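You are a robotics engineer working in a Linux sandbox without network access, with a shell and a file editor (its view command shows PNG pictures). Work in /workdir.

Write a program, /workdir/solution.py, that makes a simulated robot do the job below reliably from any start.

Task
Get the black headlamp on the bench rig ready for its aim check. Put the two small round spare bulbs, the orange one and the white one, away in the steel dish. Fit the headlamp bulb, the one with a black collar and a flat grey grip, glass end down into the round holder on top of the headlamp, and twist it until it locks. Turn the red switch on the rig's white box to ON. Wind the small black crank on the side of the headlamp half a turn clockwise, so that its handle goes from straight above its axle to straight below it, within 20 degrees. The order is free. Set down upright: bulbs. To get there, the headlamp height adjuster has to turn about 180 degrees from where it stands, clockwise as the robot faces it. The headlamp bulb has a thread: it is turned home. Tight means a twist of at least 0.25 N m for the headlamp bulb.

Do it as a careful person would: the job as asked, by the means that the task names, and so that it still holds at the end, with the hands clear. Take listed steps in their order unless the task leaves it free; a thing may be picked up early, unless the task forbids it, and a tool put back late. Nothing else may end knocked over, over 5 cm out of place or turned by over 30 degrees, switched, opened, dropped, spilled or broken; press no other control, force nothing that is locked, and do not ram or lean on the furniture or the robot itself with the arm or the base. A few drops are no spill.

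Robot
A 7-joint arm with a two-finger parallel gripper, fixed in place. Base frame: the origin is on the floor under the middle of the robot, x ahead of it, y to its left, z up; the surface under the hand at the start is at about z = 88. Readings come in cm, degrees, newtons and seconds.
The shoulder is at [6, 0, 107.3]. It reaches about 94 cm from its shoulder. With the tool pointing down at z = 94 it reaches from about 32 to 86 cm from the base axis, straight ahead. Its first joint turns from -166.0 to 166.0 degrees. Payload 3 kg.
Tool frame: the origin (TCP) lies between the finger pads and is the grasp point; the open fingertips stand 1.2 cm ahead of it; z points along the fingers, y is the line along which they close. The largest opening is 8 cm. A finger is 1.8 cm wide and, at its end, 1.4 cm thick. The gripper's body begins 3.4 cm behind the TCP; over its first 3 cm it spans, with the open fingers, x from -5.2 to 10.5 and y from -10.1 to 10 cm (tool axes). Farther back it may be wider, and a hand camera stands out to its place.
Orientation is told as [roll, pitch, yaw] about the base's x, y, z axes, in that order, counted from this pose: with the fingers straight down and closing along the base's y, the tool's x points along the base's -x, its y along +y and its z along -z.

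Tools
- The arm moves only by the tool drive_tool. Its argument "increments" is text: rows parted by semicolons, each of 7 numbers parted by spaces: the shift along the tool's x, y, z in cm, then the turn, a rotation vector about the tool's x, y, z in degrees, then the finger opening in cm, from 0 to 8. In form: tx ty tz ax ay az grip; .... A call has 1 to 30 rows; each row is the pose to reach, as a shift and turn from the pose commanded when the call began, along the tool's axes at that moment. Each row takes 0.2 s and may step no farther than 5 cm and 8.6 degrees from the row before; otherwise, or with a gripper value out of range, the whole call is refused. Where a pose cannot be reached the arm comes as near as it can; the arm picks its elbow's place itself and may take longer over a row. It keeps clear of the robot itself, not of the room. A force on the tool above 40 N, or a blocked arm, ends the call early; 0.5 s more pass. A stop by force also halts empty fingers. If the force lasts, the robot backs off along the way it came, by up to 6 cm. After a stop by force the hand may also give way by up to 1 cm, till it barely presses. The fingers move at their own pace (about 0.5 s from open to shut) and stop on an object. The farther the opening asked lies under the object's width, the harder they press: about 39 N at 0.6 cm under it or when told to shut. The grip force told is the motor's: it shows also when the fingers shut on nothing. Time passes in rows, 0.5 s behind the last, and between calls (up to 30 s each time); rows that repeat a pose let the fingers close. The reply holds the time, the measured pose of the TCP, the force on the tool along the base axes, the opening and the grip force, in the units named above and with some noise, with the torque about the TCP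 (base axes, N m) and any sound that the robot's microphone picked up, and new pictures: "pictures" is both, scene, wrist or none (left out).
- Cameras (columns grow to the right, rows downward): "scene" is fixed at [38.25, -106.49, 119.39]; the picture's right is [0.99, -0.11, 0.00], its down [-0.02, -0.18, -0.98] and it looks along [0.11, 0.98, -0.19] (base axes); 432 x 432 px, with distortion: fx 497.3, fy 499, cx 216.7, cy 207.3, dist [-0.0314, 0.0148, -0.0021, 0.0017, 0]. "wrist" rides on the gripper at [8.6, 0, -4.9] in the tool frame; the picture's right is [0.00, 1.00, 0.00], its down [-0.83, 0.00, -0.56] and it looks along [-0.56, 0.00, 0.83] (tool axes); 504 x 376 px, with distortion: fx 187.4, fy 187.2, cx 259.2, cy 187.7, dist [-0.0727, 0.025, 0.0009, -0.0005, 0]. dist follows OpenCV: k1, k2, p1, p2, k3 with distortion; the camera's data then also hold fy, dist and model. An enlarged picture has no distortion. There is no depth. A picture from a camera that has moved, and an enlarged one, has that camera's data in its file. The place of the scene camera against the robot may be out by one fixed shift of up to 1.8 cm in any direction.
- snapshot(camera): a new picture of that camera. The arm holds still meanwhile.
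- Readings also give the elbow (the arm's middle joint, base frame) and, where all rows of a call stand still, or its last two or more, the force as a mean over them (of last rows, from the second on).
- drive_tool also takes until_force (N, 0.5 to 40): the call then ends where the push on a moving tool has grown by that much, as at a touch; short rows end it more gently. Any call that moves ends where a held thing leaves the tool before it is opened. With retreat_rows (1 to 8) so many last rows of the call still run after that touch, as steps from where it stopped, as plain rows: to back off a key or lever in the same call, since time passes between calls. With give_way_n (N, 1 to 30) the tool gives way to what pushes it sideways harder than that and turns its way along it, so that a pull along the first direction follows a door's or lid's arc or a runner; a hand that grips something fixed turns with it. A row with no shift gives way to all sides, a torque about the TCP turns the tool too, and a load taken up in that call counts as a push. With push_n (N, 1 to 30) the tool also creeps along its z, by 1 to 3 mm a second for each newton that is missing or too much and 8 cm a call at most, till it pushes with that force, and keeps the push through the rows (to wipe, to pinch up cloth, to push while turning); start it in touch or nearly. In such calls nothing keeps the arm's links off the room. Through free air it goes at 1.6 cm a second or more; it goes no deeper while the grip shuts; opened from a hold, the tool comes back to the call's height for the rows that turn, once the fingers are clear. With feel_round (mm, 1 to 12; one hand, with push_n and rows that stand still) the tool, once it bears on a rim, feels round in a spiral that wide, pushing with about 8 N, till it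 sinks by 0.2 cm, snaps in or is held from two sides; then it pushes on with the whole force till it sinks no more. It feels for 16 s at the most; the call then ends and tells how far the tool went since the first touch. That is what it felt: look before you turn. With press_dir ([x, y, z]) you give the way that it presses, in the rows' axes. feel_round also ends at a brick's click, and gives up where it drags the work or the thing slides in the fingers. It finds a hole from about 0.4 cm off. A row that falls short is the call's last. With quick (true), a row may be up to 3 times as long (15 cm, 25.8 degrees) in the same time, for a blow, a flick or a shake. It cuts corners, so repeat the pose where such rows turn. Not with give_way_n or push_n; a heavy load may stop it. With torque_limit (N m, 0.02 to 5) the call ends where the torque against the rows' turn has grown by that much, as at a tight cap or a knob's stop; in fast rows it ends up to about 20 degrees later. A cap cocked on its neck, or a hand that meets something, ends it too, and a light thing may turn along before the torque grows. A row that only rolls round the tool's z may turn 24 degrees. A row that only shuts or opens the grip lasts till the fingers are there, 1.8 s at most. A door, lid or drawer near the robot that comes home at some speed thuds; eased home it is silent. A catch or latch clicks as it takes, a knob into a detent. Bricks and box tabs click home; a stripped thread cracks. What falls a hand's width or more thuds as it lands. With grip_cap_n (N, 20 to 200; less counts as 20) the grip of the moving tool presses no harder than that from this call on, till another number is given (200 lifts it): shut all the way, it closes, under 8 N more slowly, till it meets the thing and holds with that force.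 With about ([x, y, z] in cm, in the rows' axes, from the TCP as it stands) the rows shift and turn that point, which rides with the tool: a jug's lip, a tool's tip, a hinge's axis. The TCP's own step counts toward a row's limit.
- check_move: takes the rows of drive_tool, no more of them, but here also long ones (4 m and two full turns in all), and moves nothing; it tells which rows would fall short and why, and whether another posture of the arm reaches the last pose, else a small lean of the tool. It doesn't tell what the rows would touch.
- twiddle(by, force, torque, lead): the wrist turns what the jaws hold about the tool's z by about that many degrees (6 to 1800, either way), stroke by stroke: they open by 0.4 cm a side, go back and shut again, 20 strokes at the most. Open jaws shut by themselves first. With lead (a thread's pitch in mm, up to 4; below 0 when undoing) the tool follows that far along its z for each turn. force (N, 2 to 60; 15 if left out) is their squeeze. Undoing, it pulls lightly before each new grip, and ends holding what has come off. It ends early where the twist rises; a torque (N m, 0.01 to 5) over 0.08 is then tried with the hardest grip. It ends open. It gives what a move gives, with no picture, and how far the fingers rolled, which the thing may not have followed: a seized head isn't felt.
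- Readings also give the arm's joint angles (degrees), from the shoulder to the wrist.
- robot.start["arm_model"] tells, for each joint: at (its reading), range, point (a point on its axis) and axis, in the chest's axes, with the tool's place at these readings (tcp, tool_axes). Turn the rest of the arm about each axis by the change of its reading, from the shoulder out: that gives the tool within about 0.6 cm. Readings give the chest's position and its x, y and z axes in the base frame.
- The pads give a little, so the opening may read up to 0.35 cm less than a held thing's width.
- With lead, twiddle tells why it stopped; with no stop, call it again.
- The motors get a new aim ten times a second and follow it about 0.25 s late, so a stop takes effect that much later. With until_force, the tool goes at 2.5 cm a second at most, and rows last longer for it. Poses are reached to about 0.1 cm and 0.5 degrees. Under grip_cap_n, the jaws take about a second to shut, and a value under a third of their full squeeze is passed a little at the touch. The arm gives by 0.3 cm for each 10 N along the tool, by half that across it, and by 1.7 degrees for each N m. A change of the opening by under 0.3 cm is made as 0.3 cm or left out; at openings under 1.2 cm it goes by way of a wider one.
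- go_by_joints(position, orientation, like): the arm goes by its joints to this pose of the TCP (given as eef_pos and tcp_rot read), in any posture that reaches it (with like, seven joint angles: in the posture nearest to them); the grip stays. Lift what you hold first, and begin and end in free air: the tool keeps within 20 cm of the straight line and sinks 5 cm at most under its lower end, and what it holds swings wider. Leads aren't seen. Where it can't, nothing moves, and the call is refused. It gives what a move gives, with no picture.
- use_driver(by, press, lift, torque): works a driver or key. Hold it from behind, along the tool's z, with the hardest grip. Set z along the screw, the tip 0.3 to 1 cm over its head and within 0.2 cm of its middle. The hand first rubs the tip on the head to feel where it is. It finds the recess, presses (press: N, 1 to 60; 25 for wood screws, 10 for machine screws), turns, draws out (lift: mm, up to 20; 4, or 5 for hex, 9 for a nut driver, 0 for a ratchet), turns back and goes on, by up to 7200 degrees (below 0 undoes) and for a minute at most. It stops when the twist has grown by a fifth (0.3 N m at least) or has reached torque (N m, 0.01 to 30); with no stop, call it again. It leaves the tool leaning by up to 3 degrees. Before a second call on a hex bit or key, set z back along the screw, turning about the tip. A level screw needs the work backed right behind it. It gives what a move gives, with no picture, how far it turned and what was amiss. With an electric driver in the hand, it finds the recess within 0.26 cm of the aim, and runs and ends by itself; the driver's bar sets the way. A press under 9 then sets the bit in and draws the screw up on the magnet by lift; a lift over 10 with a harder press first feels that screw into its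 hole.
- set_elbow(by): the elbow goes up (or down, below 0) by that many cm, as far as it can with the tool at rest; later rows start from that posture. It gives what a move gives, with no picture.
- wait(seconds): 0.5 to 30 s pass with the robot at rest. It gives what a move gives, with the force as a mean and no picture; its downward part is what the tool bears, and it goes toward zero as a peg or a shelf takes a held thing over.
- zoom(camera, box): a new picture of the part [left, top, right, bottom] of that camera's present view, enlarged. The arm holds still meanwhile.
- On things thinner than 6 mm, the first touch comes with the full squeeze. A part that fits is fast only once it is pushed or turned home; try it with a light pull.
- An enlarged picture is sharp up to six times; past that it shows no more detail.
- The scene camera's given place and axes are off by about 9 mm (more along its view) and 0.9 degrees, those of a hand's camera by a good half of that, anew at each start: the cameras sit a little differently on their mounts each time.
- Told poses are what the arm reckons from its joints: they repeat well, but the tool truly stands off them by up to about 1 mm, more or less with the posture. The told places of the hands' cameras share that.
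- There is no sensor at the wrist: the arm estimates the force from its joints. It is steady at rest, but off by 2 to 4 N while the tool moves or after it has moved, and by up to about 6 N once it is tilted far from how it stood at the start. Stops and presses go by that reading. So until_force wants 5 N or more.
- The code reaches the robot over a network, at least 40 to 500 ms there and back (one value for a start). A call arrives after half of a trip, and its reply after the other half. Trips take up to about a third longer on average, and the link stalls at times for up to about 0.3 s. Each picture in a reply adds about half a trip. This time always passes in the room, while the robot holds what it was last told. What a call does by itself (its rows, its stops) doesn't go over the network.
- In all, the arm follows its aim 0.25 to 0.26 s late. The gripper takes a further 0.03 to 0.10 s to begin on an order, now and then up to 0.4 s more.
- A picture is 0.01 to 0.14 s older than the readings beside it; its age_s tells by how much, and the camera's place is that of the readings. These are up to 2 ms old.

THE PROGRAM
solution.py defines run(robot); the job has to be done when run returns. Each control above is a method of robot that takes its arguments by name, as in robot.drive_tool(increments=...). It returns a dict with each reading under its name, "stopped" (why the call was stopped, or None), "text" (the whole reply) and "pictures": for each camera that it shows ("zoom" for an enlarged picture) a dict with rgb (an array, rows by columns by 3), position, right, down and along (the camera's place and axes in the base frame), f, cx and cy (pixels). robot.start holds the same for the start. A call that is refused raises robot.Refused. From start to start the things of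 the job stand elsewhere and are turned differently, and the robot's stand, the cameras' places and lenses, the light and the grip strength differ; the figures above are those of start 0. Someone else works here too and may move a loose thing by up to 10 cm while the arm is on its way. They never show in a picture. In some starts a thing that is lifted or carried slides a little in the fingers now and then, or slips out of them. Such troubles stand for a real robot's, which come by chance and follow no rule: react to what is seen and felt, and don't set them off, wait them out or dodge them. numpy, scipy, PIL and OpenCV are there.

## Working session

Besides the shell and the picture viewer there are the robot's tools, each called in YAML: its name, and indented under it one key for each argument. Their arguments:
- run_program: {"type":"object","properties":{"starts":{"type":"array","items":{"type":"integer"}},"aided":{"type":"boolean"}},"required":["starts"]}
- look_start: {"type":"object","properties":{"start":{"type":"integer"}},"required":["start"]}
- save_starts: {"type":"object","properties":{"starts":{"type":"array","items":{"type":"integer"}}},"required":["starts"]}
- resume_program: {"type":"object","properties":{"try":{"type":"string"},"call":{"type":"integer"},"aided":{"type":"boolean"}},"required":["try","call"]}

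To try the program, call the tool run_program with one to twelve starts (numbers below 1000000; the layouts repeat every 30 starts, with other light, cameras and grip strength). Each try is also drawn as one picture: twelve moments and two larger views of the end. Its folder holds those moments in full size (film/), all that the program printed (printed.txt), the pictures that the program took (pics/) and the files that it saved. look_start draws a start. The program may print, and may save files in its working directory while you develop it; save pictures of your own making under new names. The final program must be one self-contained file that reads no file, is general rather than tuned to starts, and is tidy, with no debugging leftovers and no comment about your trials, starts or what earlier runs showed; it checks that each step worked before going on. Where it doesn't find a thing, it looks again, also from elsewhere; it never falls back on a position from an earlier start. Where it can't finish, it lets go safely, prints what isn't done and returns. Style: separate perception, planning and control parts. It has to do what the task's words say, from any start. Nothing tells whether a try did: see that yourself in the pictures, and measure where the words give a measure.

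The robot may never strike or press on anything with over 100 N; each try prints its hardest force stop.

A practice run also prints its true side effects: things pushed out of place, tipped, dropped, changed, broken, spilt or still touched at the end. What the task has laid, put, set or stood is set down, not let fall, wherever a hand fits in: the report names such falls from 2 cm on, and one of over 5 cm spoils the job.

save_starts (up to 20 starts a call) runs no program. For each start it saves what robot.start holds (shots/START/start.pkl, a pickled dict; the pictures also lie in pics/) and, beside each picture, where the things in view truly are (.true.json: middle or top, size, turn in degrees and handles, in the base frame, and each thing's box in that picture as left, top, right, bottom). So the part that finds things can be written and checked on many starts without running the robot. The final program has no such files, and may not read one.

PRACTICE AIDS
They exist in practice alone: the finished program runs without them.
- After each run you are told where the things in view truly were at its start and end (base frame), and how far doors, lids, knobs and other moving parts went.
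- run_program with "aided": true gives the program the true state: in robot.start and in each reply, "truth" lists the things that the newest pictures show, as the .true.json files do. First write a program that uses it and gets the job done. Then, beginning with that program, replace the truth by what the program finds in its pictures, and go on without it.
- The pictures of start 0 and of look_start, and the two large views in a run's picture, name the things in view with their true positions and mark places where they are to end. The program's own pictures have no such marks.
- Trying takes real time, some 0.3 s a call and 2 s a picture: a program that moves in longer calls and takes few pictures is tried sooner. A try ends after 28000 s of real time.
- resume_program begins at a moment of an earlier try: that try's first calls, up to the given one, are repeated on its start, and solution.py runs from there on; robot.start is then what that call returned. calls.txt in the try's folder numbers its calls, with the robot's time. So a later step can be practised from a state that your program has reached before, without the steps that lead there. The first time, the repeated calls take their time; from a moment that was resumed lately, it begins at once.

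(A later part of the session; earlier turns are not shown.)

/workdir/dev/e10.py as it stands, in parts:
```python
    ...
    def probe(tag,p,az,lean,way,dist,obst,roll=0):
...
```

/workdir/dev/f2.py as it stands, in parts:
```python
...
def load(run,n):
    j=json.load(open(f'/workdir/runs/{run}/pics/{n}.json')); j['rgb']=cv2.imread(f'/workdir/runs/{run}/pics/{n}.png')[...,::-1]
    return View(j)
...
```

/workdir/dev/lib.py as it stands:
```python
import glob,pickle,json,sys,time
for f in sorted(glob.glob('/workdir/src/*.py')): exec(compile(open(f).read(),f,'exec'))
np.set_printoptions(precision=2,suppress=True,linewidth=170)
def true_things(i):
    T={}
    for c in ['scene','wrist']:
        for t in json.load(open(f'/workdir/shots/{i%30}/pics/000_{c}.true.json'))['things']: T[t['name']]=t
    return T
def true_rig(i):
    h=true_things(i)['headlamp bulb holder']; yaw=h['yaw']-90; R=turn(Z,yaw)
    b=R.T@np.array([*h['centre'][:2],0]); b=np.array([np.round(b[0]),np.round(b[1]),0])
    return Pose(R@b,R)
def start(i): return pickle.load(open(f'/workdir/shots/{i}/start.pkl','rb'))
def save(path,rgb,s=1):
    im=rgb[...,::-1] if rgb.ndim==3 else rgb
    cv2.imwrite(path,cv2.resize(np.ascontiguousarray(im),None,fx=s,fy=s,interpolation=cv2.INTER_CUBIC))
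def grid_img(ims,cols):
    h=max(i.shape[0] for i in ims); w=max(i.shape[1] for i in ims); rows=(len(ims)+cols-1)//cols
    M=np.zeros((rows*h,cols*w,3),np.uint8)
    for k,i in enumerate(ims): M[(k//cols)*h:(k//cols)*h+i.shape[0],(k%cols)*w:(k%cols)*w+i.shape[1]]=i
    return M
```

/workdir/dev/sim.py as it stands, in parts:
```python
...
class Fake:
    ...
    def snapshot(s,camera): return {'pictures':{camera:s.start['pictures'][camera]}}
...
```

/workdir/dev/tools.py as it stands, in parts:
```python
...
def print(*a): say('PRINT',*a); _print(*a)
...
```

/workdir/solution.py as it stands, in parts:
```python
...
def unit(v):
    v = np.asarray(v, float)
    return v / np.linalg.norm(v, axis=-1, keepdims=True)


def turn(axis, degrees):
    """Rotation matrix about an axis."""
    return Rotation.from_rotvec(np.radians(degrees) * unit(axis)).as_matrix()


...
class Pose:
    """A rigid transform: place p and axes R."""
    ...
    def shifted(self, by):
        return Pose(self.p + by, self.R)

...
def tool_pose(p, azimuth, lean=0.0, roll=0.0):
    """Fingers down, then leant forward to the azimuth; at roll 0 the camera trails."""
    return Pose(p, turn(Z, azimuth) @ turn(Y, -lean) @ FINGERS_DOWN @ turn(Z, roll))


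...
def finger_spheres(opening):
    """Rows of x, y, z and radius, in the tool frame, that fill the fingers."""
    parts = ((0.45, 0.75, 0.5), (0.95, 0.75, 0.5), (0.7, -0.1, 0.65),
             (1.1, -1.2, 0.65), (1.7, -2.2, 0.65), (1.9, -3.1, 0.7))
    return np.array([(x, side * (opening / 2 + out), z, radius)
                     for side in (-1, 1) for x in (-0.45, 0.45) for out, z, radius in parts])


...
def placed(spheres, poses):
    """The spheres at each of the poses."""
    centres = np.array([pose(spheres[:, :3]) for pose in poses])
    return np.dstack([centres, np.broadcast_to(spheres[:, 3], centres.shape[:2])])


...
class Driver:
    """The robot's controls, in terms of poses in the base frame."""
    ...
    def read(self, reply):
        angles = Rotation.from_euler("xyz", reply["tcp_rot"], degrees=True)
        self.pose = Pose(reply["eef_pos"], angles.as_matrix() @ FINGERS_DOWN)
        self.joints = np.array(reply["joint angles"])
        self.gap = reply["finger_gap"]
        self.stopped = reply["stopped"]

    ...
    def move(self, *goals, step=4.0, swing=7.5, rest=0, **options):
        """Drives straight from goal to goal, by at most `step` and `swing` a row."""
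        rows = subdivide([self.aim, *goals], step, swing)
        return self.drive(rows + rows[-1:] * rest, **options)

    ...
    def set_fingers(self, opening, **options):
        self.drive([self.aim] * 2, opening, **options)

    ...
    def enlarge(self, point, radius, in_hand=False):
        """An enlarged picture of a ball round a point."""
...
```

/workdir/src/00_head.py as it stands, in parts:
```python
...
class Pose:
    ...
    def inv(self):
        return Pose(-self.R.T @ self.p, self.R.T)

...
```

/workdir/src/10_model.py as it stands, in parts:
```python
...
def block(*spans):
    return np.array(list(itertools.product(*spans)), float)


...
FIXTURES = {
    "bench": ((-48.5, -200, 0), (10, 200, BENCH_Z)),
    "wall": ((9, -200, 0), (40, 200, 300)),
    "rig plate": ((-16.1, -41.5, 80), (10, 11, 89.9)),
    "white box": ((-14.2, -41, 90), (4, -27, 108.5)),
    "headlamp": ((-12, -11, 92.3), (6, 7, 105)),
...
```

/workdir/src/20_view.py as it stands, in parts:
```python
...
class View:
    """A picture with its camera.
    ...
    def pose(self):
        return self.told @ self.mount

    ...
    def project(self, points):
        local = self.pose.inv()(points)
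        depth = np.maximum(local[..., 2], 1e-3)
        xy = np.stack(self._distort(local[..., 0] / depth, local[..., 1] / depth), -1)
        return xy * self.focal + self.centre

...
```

```bash
cd /workdir && cat src/20_view.py | head -70; cat runs/049_start241/pics/137_wrist.json; cat src/60_driver.py
```

```text
# ======================================================================================
# Perception
# ======================================================================================

class View:
    """A picture with its camera.

    `mount` corrects the told place of the camera; `hand` holds spheres that block its sight.
    """

    def __init__(self, picture, mount=Pose(), hand=()):
        self.rgb = np.ascontiguousarray(picture["rgb"])
        axes = np.column_stack([picture["right"], picture["down"], picture["along"]])
        self.told = Pose(picture["position"], Rotation.from_matrix(axes).as_matrix())
        self.focal = np.array([picture["f"], picture.get("fy", picture["f"])], float)
        self.centre = np.array([picture["cx"], picture["cy"]], float)
        self.dist = np.array(picture.get("dist", np.zeros(5)), float)
        self.size = np.array(self.rgb.shape[1::-1])
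        self.mount = mount
        self.open_sight = self._sight_past(np.reshape(hand, (-1, 4)))

    def _sight_past(self, spheres):
        """For each block of 4 by 4 pixels, whether its ray misses all the spheres."""
        pixels = np.stack(np.meshgrid(*(np.arange(1.5, n + 4, 4) for n in self.size)), -1)
        centres = self.pose.inv()(spheres[:, :3])
        along = np.maximum(unit(self.local_rays(pixels)) @ centres.T, 0)
        return np.all(np.sum(centres ** 2, 1) - along ** 2 > (spheres[:, 3] + 0.25) ** 2, -1)

    @property
    def pose(self):
        return self.told @ self.mount

    def _distort(self, x, y):
        k1, k2, p1, p2, k3 = self.dist
        r2 = np.minimum(x * x + y * y, 4.0)
        radial = 1 + r2 * (k1 + r2 * (k2 + r2 * k3))
        return (x * radial + 2 * p1 * x * y + p2 * (r2 + 2 * x * x),
                y * radial + p1 * (r2 + 2 * y * y) + 2 * p2 * x * y)

    def project(self, points):
        local = self.pose.inv()(points)
        depth = np.maximum(local[..., 2], 1e-3)
        xy = np.stack(self._distort(local[..., 0] / depth, local[..., 1] / depth), -1)
        return xy * self.focal + self.centre

    def local_rays(self, pixels):
        seen = (np.asarray(pixels, float) - self.centre) / self.focal
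        xy = seen.copy()
        for _ in range(12):
            xy += seen - np.stack(self._distort(xy[..., 0], xy[..., 1]), -1)
        return np.concatenate([xy, np.ones_like(xy[..., :1])], -1)

    def on_plane(self, pixels, height):
        """Where the rays through these pixels meet a level plane."""
        return meet_plane(self.pose, self.local_rays(pixels), height)

    def shows(self, points, margin=2.0):
        """Whether the points lie in the picture and clear of the hand."""
        uv = self.project(points)
        inside = np.all((uv >= margin) & (uv <= self.size - 1 - margin), -1)
        inside &= self.pose.inv()(points)[..., 2] > 1.0
        blocks = (np.clip(uv, 0, self.size - 1) // 4).astype(int)
        return inside & self.open_sight[blocks[..., 1], blocks[..., 0]]

    def sample(self, image, points):
        """The values of an image of this view at the given points in space."""
        uv = self.project(points).astype(np.float32)
        flat = uv.reshape(-1, uv.shape[-2], 2)
        values = cv2.remap(image, flat[..., 0], flat[..., 1], cv2.INTER_LINEAR,
{"position": [15.83, 41.46, 108.84], "right": [-0.7044, 0.7098, -0.0], "down": [0.5866, 0.5821, 0.5631], "along": [0.3997, 0.3966, -0.8264], "f": 187.4, "cx": 259.2, "cy": 187.7, "fy": 187.2, "dist": [-0.0727, 0.025, 0.0009, -0.0005, 0], "model": "radial", "age_s": 0.04}
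# ======================================================================================
# Control
# ======================================================================================

GENTLE_GRIP, FULL_GRIP = 20, 200


class Driver:
    """The robot's controls, in terms of poses in the base frame."""

    def __init__(self, robot):
        self.robot = robot
        self.opening, self.load = 8.0, NO_LOAD
        self.read(robot.start)
        self.aim = self.pose
        self.lens = View(robot.start["pictures"]["wrist"], hand=self.in_sight())
        self.camera, self.mount = self.pose.inv() @ self.lens.told, Pose()

    def call(self, control, **arguments):
        try:
            return getattr(self.robot, control)(**arguments)
        except self.robot.Refused as refusal:
            raise Failed(f"{control} was refused ({refusal})") from None

    def read(self, reply):
        angles = Rotation.from_euler("xyz", reply["tcp_rot"], degrees=True)
        self.pose = Pose(reply["eef_pos"], angles.as_matrix() @ FINGERS_DOWN)
        self.joints = np.array(reply["joint angles"])
        self.gap = reply["finger_gap"]
        self.stopped = reply["stopped"]

    def drive(self, rows, opening=None, **options):
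        """Drives through closely spaced poses; tells whether it came to the last one."""
        if opening is not None:
            self.opening = float(np.clip(opening, 0, 8))
        for first in range(0, len(rows), 30):
            part = rows[first:first + 30]
            steps = [self.aim.inv() @ pose for pose in part]
            text = ";".join(" ".join(f"{n:.3f}" for n in (*s.p, *rotvec(s.R), self.opening))
                            for s in steps)
            self.read(self.call("drive_tool", increments=text, **options))
            if not self.stopped and not self.pose.is_near(part[-1], 1.5, 6):
                self.stopped = "it fell short"
            self.aim = self.pose if self.stopped else part[-1]
            if self.stopped:
                return False
        return True

    def move(self, *goals, step=4.0, swing=7.5, rest=0, **options):
        """Drives straight from goal to goal, by at most `step` and `swing` a row."""
        rows = subdivide([self.aim, *goals], step, swing)
        return self.drive(rows + rows[-1:] * rest, **options)

    def settle(self, goal, within=0.06):
        """Takes out what is left of the error to a goal in free air."""
        for _ in range(3):
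            if self.pose.is_near(goal, within, 6 * within):
                break
            self.aim = self.pose
            self.move(goal, step=1.0, rest=1)

    def set_fingers(self, opening, **options):
        self.drive([self.aim] * 2, opening, **options)

    def swing(self, joints, goal):
        """Goes by the joints to a posture near by, in which the tool has the goal's pose."""
        angles = Rotation.from_matrix(goal.R @ FINGERS_DOWN).as_euler("xyz", degrees=True)
        self.read(self.call("go_by_joints", position=goal.p.tolist(),
                            orientation=angles.tolist(), like=joints.tolist()))
        self.aim = self.pose if self.stopped else goal
        if self.stopped:
            raise Failed(f"the arm stopped on its way ({self.stopped})")

    def in_sight(self):
        """The spheres that block the hand camera's sight."""
        return placed(np.vstack([sight_spheres(self.gap), self.load]), [self.pose])[0]

    def look(self):
        return View(self.call("snapshot", camera="wrist")["pictures"]["wrist"], self.mount, self.in_sight())

    def enlarge(self, point, radius, in_hand=False):
        """An enlarged picture of a ball round a point."""
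        lens, local = self.lens, (self.pose @ self.camera @ self.mount).inv()(point)
        half = radius * lens.focal[0] / max(local[2], 1.0) * lens.size / lens.size.min()
        half = np.clip(half, lens.size / 14, lens.size / 2)
        middle = np.clip(lens.project(lens.pose(local)), half, lens.size - half)
        box = np.round(np.append(middle - half, middle + half)).astype(int).tolist()
        picture = self.call("zoom", camera="wrist", box=box)["pictures"]["zoom"]
        return View(picture, self.mount, () if in_hand else self.in_sight())
```

```bash
cd /workdir && cat > /tmp/probe.py <<'EOF'

def run(robot):
    robot.start = dict(robot.start, pictures=robot.snapshot(camera='wrist')['pictures'])
    driver = Driver(robot)
    rig = Pose((68.59, 54.45, 0), turn(Z, 45))
    for k, (p, az, lean) in enumerate([((-30, 10, 118), 0, 20), ((-28, 14, 100), 0, 45), ((-22, 6, 116), 0, 10)]):
        driver.move(rig @ tool_pose(p, az, lean), rest=2, step=2)
        for n, (pt, r) in enumerate([((-17, 19, 91), 4), ((-12, 7, 104), 4), ((-12, 7, 93), 4)]):
            driver.enlarge(rig(pt), r)
EOF
python3 - <<'EOF'
s=open('/workdir/dev/good_046.py').read()
open('/workdir/solution.py','w').write(s+open('/tmp/probe.py').read())
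EOF
```

```text
(no output)
```

run_program:
  starts: [7]
  aided: true

```text
start 7: the program ran to its end; ended at 16 s after 13 calls; force stops 0; side effects: none; picture: runs/053_start7/film.png
truly, at the start (base frame, cm): indicator bulb middle [27.4, 31.0, 89.2], turned 95.0 degrees; steel parts dish middle [64.6, 5.0, 90.1], turned -106.0 degrees; brake light bulb middle [49.9, 60.4, 89.2], turned -135.0 degrees; headlamp bulb holder middle [68.6, 54.4, 106.4], turned 135.0 degrees; headlamp rig switch middle [81.8, 19.6, 96.0], turned to 0.0 degrees (shut 0.0, open 90.0); headlamp height adjuster middle [57.7, 42.1, 101.3], turned to -0.0 degrees (shut 0.0, open 360.0); headlamp bulb middle [49.5, 28.3, 91.1], turned -45.0 degrees; alternator load dial middle [36.9, 57.4, 97.0], turned to 0.0 degrees (shut 0.0, open 120.0); belt tension knob middle [30.2, 64.1, 106.0], turned to -0.0 degrees (shut 0.0, open 90.0)
truly, at the end (base frame, cm): indicator bulb middle [27.4, 31.0, 89.2], turned 95.0 degrees; steel parts dish middle [64.6, 5.0, 90.1], turned -106.0 degrees; brake light bulb middle [49.9, 60.4, 89.2], turned -135.0 degrees; headlamp bulb holder middle [68.6, 54.4, 106.4], turned 135.0 degrees; headlamp rig switch middle [81.8, 19.6, 96.0], turned to 0.0 degrees (shut 0.0, open 90.0); headlamp height adjuster middle [57.7, 42.1, 101.3], turned to -0.0 degrees (shut 0.0, open 360.0); alternator load dial middle [36.9, 57.4, 97.0], turned to 0.0 degrees (shut 0.0, open 120.0); headlamp bulb middle [49.5, 28.3, 91.1], turned -45.0 degrees; belt tension knob middle [30.2, 64.1, 106.0], turned to -0.0 degrees (shut 0.0, open 90.0); headlamp reflector middle [73.3, 45.9, 99.0], turned to -0.0 degrees (shut 0.0, open 360.0);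 alternator rig switch middle [30.2, 64.1, 97.0], turned to 0.0 degrees (shut 0.0, open 90.0)
truly, parts that move: headlamp rig switch turns from 0 (shut) to 90 (open) degrees: 0 at the start, 0 to 0 on the way, 0 at the end; headlamp height adjuster turns from 0 (shut) to 360 (open) degrees: -0 at the start, -0 to -0 on the way, -0 at the end; alternator load dial turns from 0 (shut) to 120 (open) degrees: 0 at the start, 0 to 0 on the way, 0 at the end; belt tension knob turns from 0 (shut) to 90 (open) degrees: -0 at the start, -0 to -0 on the way, -0 at the end; alternator rig switch turns from 0 (shut) to 90 (open) degrees: 0 at the start, 0 to 0 on the way, 0 at the end; headlamp reflector turns from 0 (shut) to 360 (open) degrees: -0 at the start, -0 to -0 on the way, -0 at the end; bulb drawer slides from 0 (shut) to 400 (open) mm: 0 at the start, 0 to 0 on the way, 0 at the end; rig alternator pulley turns from 0 (shut) to 360 (open) degrees: 0 at the start, 0 to 0 on the way, 0 at the end
```

```bash
cd /workdir && python3 dev/final.py >/dev/null; cat > /tmp/ov.py <<'EOF'
exec(open('/workdir/dev/lib.py').read())
from PIL import Image
rig=Pose((68.59,54.45,0),turn(Z,45)); ims=[]
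for f in sorted(glob.glob('/workdir/runs/053_start7/pics/*_zoom.png')):
    d=json.load(open(f[:-4]+'.json')); d['rgb']=np.array(Image.open(f).convert('RGB')); v=View(d); im=(255*(v.rgb/255)**0.6).astype(np.uint8)
    for name in ('headlamp','blue box','blue plate','rig plate'):
        lo,hi=FIXTURES[name]; lo=np.maximum(lo,(-99,-20,88)); hi=np.minimum(hi,(5,30,200))
        c=block(*zip(lo,hi))
        for a,b in itertools.combinations(c,2):
            if (a!=b).sum()==1:
                P=rig(np.linspace(a,b,60)); P=P[v.pose.inv()(P)[:,2]>1]
                for u in v.project(P):
                    if np.abs(u).max()<2000: cv2.circle(im,tuple(int(round(x)) for x in u),1,(255,0,0),-1)
    ims.append(im)
save('/tmp/m.png',grid_img(ims,3))
EOF
python3 /tmp/ov.py
```

```text
(no output)
```

View /tmp/m.png

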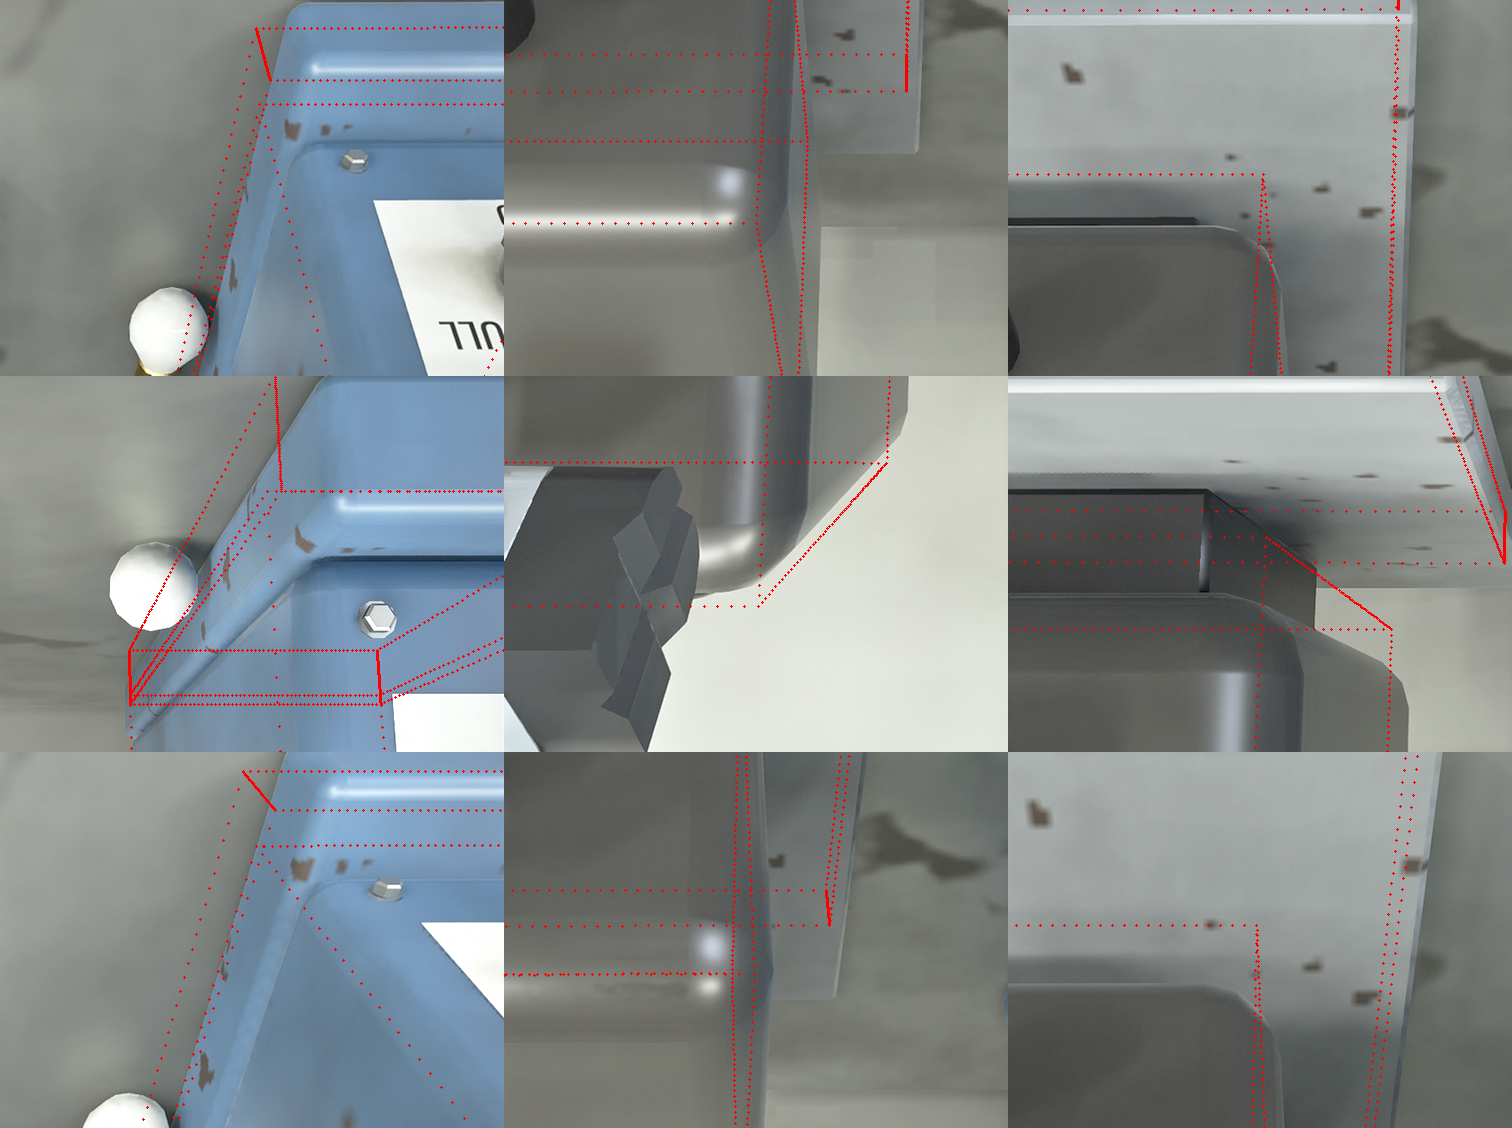

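```bash
cd /workdir && cat > /tmp/probe.py <<'EOF'

def run(robot):
    robot.start = dict(robot.start, pictures=robot.snapshot(camera='wrist')['pictures'])
    driver = Driver(robot)
    rig = Pose((68.59, 54.45, 0), turn(Z, 45))
    def touch(tag, p, az, lean, way, dist=5):
        P = rig @ tool_pose(p, az, lean); way = unit(np.array(way, float))
        driver.move(P, rest=2, step=1.5, until_force=15)
        hit = not driver.move(P.shifted(rig.R @ way * dist), step=0.12, until_force=5)
        S = placed(finger_spheres(0), [rig.inv() @ driver.pose])[0]
        k = np.argmax(S[:, :3] @ way + S[:, 3])
        print(tag, hit, (S[k, :3] + way * S[k, 3]).round(2), 'extent %.2f' % (S[k, :3] @ way + S[k, 3]))
        driver.move(P, step=1.0)
    driver.set_fingers(0)
    driver.move(rig @ tool_pose((-30, 8, 122), 0, 0))
    driver.move(rig @ tool_pose((-26, 12, 116), 80, 45))
    touch('blue side high', (-16, 16, 112), 80, 45, Y)
    touch('blue side high deep', (-10, 16, 112), 80, 45, Y)
    driver.move(rig @ tool_pose((-24, 14, 112), 80, 45))
    touch('blue side low', (-17.5, 16, 97), 60, 45, Y)
    touch('blue side lower', (-17.5, 16, 92.5), 60, 45, Y)
    touch('blue plate side', (-17.5, 16, 90.0), 60, 45, Y)
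    driver.move(rig @ tool_pose((-26, 12, 100), 60, 45), rig @ tool_pose((-30, 10, 108), 0, 45))
    touch('blue front', (-24, 22, 115), 0, 55, X, 6)
    driver.move(rig @ tool_pose((-30, 10, 112), 0, 45))
    touch('lamp front', (-16, 5, 104), 0, 55, X)
    touch('lamp top', (-10, 5, 108), 0, 30, -Z)
EOF
python3 - <<'EOF'
s=open('/workdir/dev/good_046.py').read()
open('/workdir/solution.py','w').write(s+open('/tmp/probe.py').read())
EOF
```

```text
(no output)
```

run_program:
  starts: [7]
  aided: true

```text
start 7: the program ran to its end; ended at 94 s after 31 calls; force stops 3, the hardest at 40 N; side effects: none; picture: runs/054_start7/film.png
truly, at the start (base frame, cm): indicator bulb middle [27.4, 31.0, 89.2], turned 95.0 degrees; steel parts dish middle [64.6, 5.0, 90.1], turned -106.0 degrees; brake light bulb middle [49.9, 60.4, 89.2], turned -135.0 degrees; headlamp bulb holder middle [68.6, 54.4, 106.4], turned 135.0 degrees; headlamp rig switch middle [81.8, 19.6, 96.0], turned to 0.0 degrees (shut 0.0, open 90.0); headlamp height adjuster middle [57.7, 42.1, 101.3], turned to -0.0 degrees (shut 0.0, open 360.0); headlamp bulb middle [49.5, 28.3, 91.1], turned -45.0 degrees; alternator load dial middle [36.9, 57.4, 97.0], turned to 0.0 degrees (shut 0.0, open 120.0); belt tension knob middle [30.2, 64.1, 106.0], turned to -0.0 degrees (shut 0.0, open 90.0)
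truly, at the end (base frame, cm): indicator bulb middle [27.4, 31.0, 89.2], turned 95.0 degrees; steel parts dish middle [64.6, 5.0, 90.1], turned -106.0 degrees; brake light bulb middle [49.9, 60.4, 89.2], turned -135.0 degrees; headlamp bulb holder middle [68.6, 54.4, 106.4], turned 135.0 degrees; headlamp rig switch middle [81.8, 19.6, 96.0], turned to 0.0 degrees (shut 0.0, open 90.0); headlamp height adjuster middle [57.7, 42.1, 101.3], turned to -0.0 degrees (shut 0.0, open 360.0); headlamp reflector middle [73.3, 45.9, 99.0], turned to -0.0 degrees (shut 0.0, open 360.0); alternator load dial middle [36.9, 57.4, 97.0], turned to 0.0 degrees (shut 0.0, open 120.0); headlamp bulb middle [49.5, 28.3, 91.1], turned -45.0 degrees; belt tension knob middle [30.2, 64.1, 106.0], turned to -0.0 degrees (shut 0.0, open 90.0); alternator rig switch middle [30.2, 64.1, 97.0], turned to 0.0 degrees (shut 0.0, open 90.0)
truly, parts that move: headlamp rig switch turns from 0 (shut) to 90 (open) degrees: 0 at the start, 0 to 0 on the way, 0 at the end; headlamp height adjuster turns from 0 (shut) to 360 (open) degrees: -0 at the start, -0 to -0 on the way, -0 at the end; alternator load dial turns from 0 (shut) to 120 (open) degrees: 0 at the start, 0 to 0 on the way, 0 at the end; belt tension knob turns from 0 (shut) to 90 (open) degrees: -0 at the start, -0 to -0 on the way, -0 at the end; alternator rig switch turns from 0 (shut) to 90 (open) degrees: 0 at the start, 0 to 0 on the way, 0 at the end; headlamp reflector turns from 0 (shut) to 360 (open) degrees: -0 at the start, -0 to -0 on the way, -0 at the end; rig alternator pulley turns from 0 (shut) to 360 (open) degrees: 0 at the start, 0 to 0 on the way, 0 at the end; alternator side of the belt turns from 0 (shut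) to 13 (open) degrees: -0 at the start, -0 to -0 on the way, -0 at the end
blue side high True [-16.82  18.8  111.83] extent 18.80
blue side high deep True [-10.71  18.81 111.76] extent 18.81
blue side low True [-19.04  17.47  99.05] extent 17.47
blue side lower True [-18.8   17.65  98.14] extent 17.65
blue plate side True [-18.56  18.05  95.87] extent 18.05
blue front True [-19.13  20.98 115.02] extent -19.13
lamp front True [-12.17   4.11 103.93] extent -12.17
lamp top True [-10.03   5.88 105.12] extent -105.12
```

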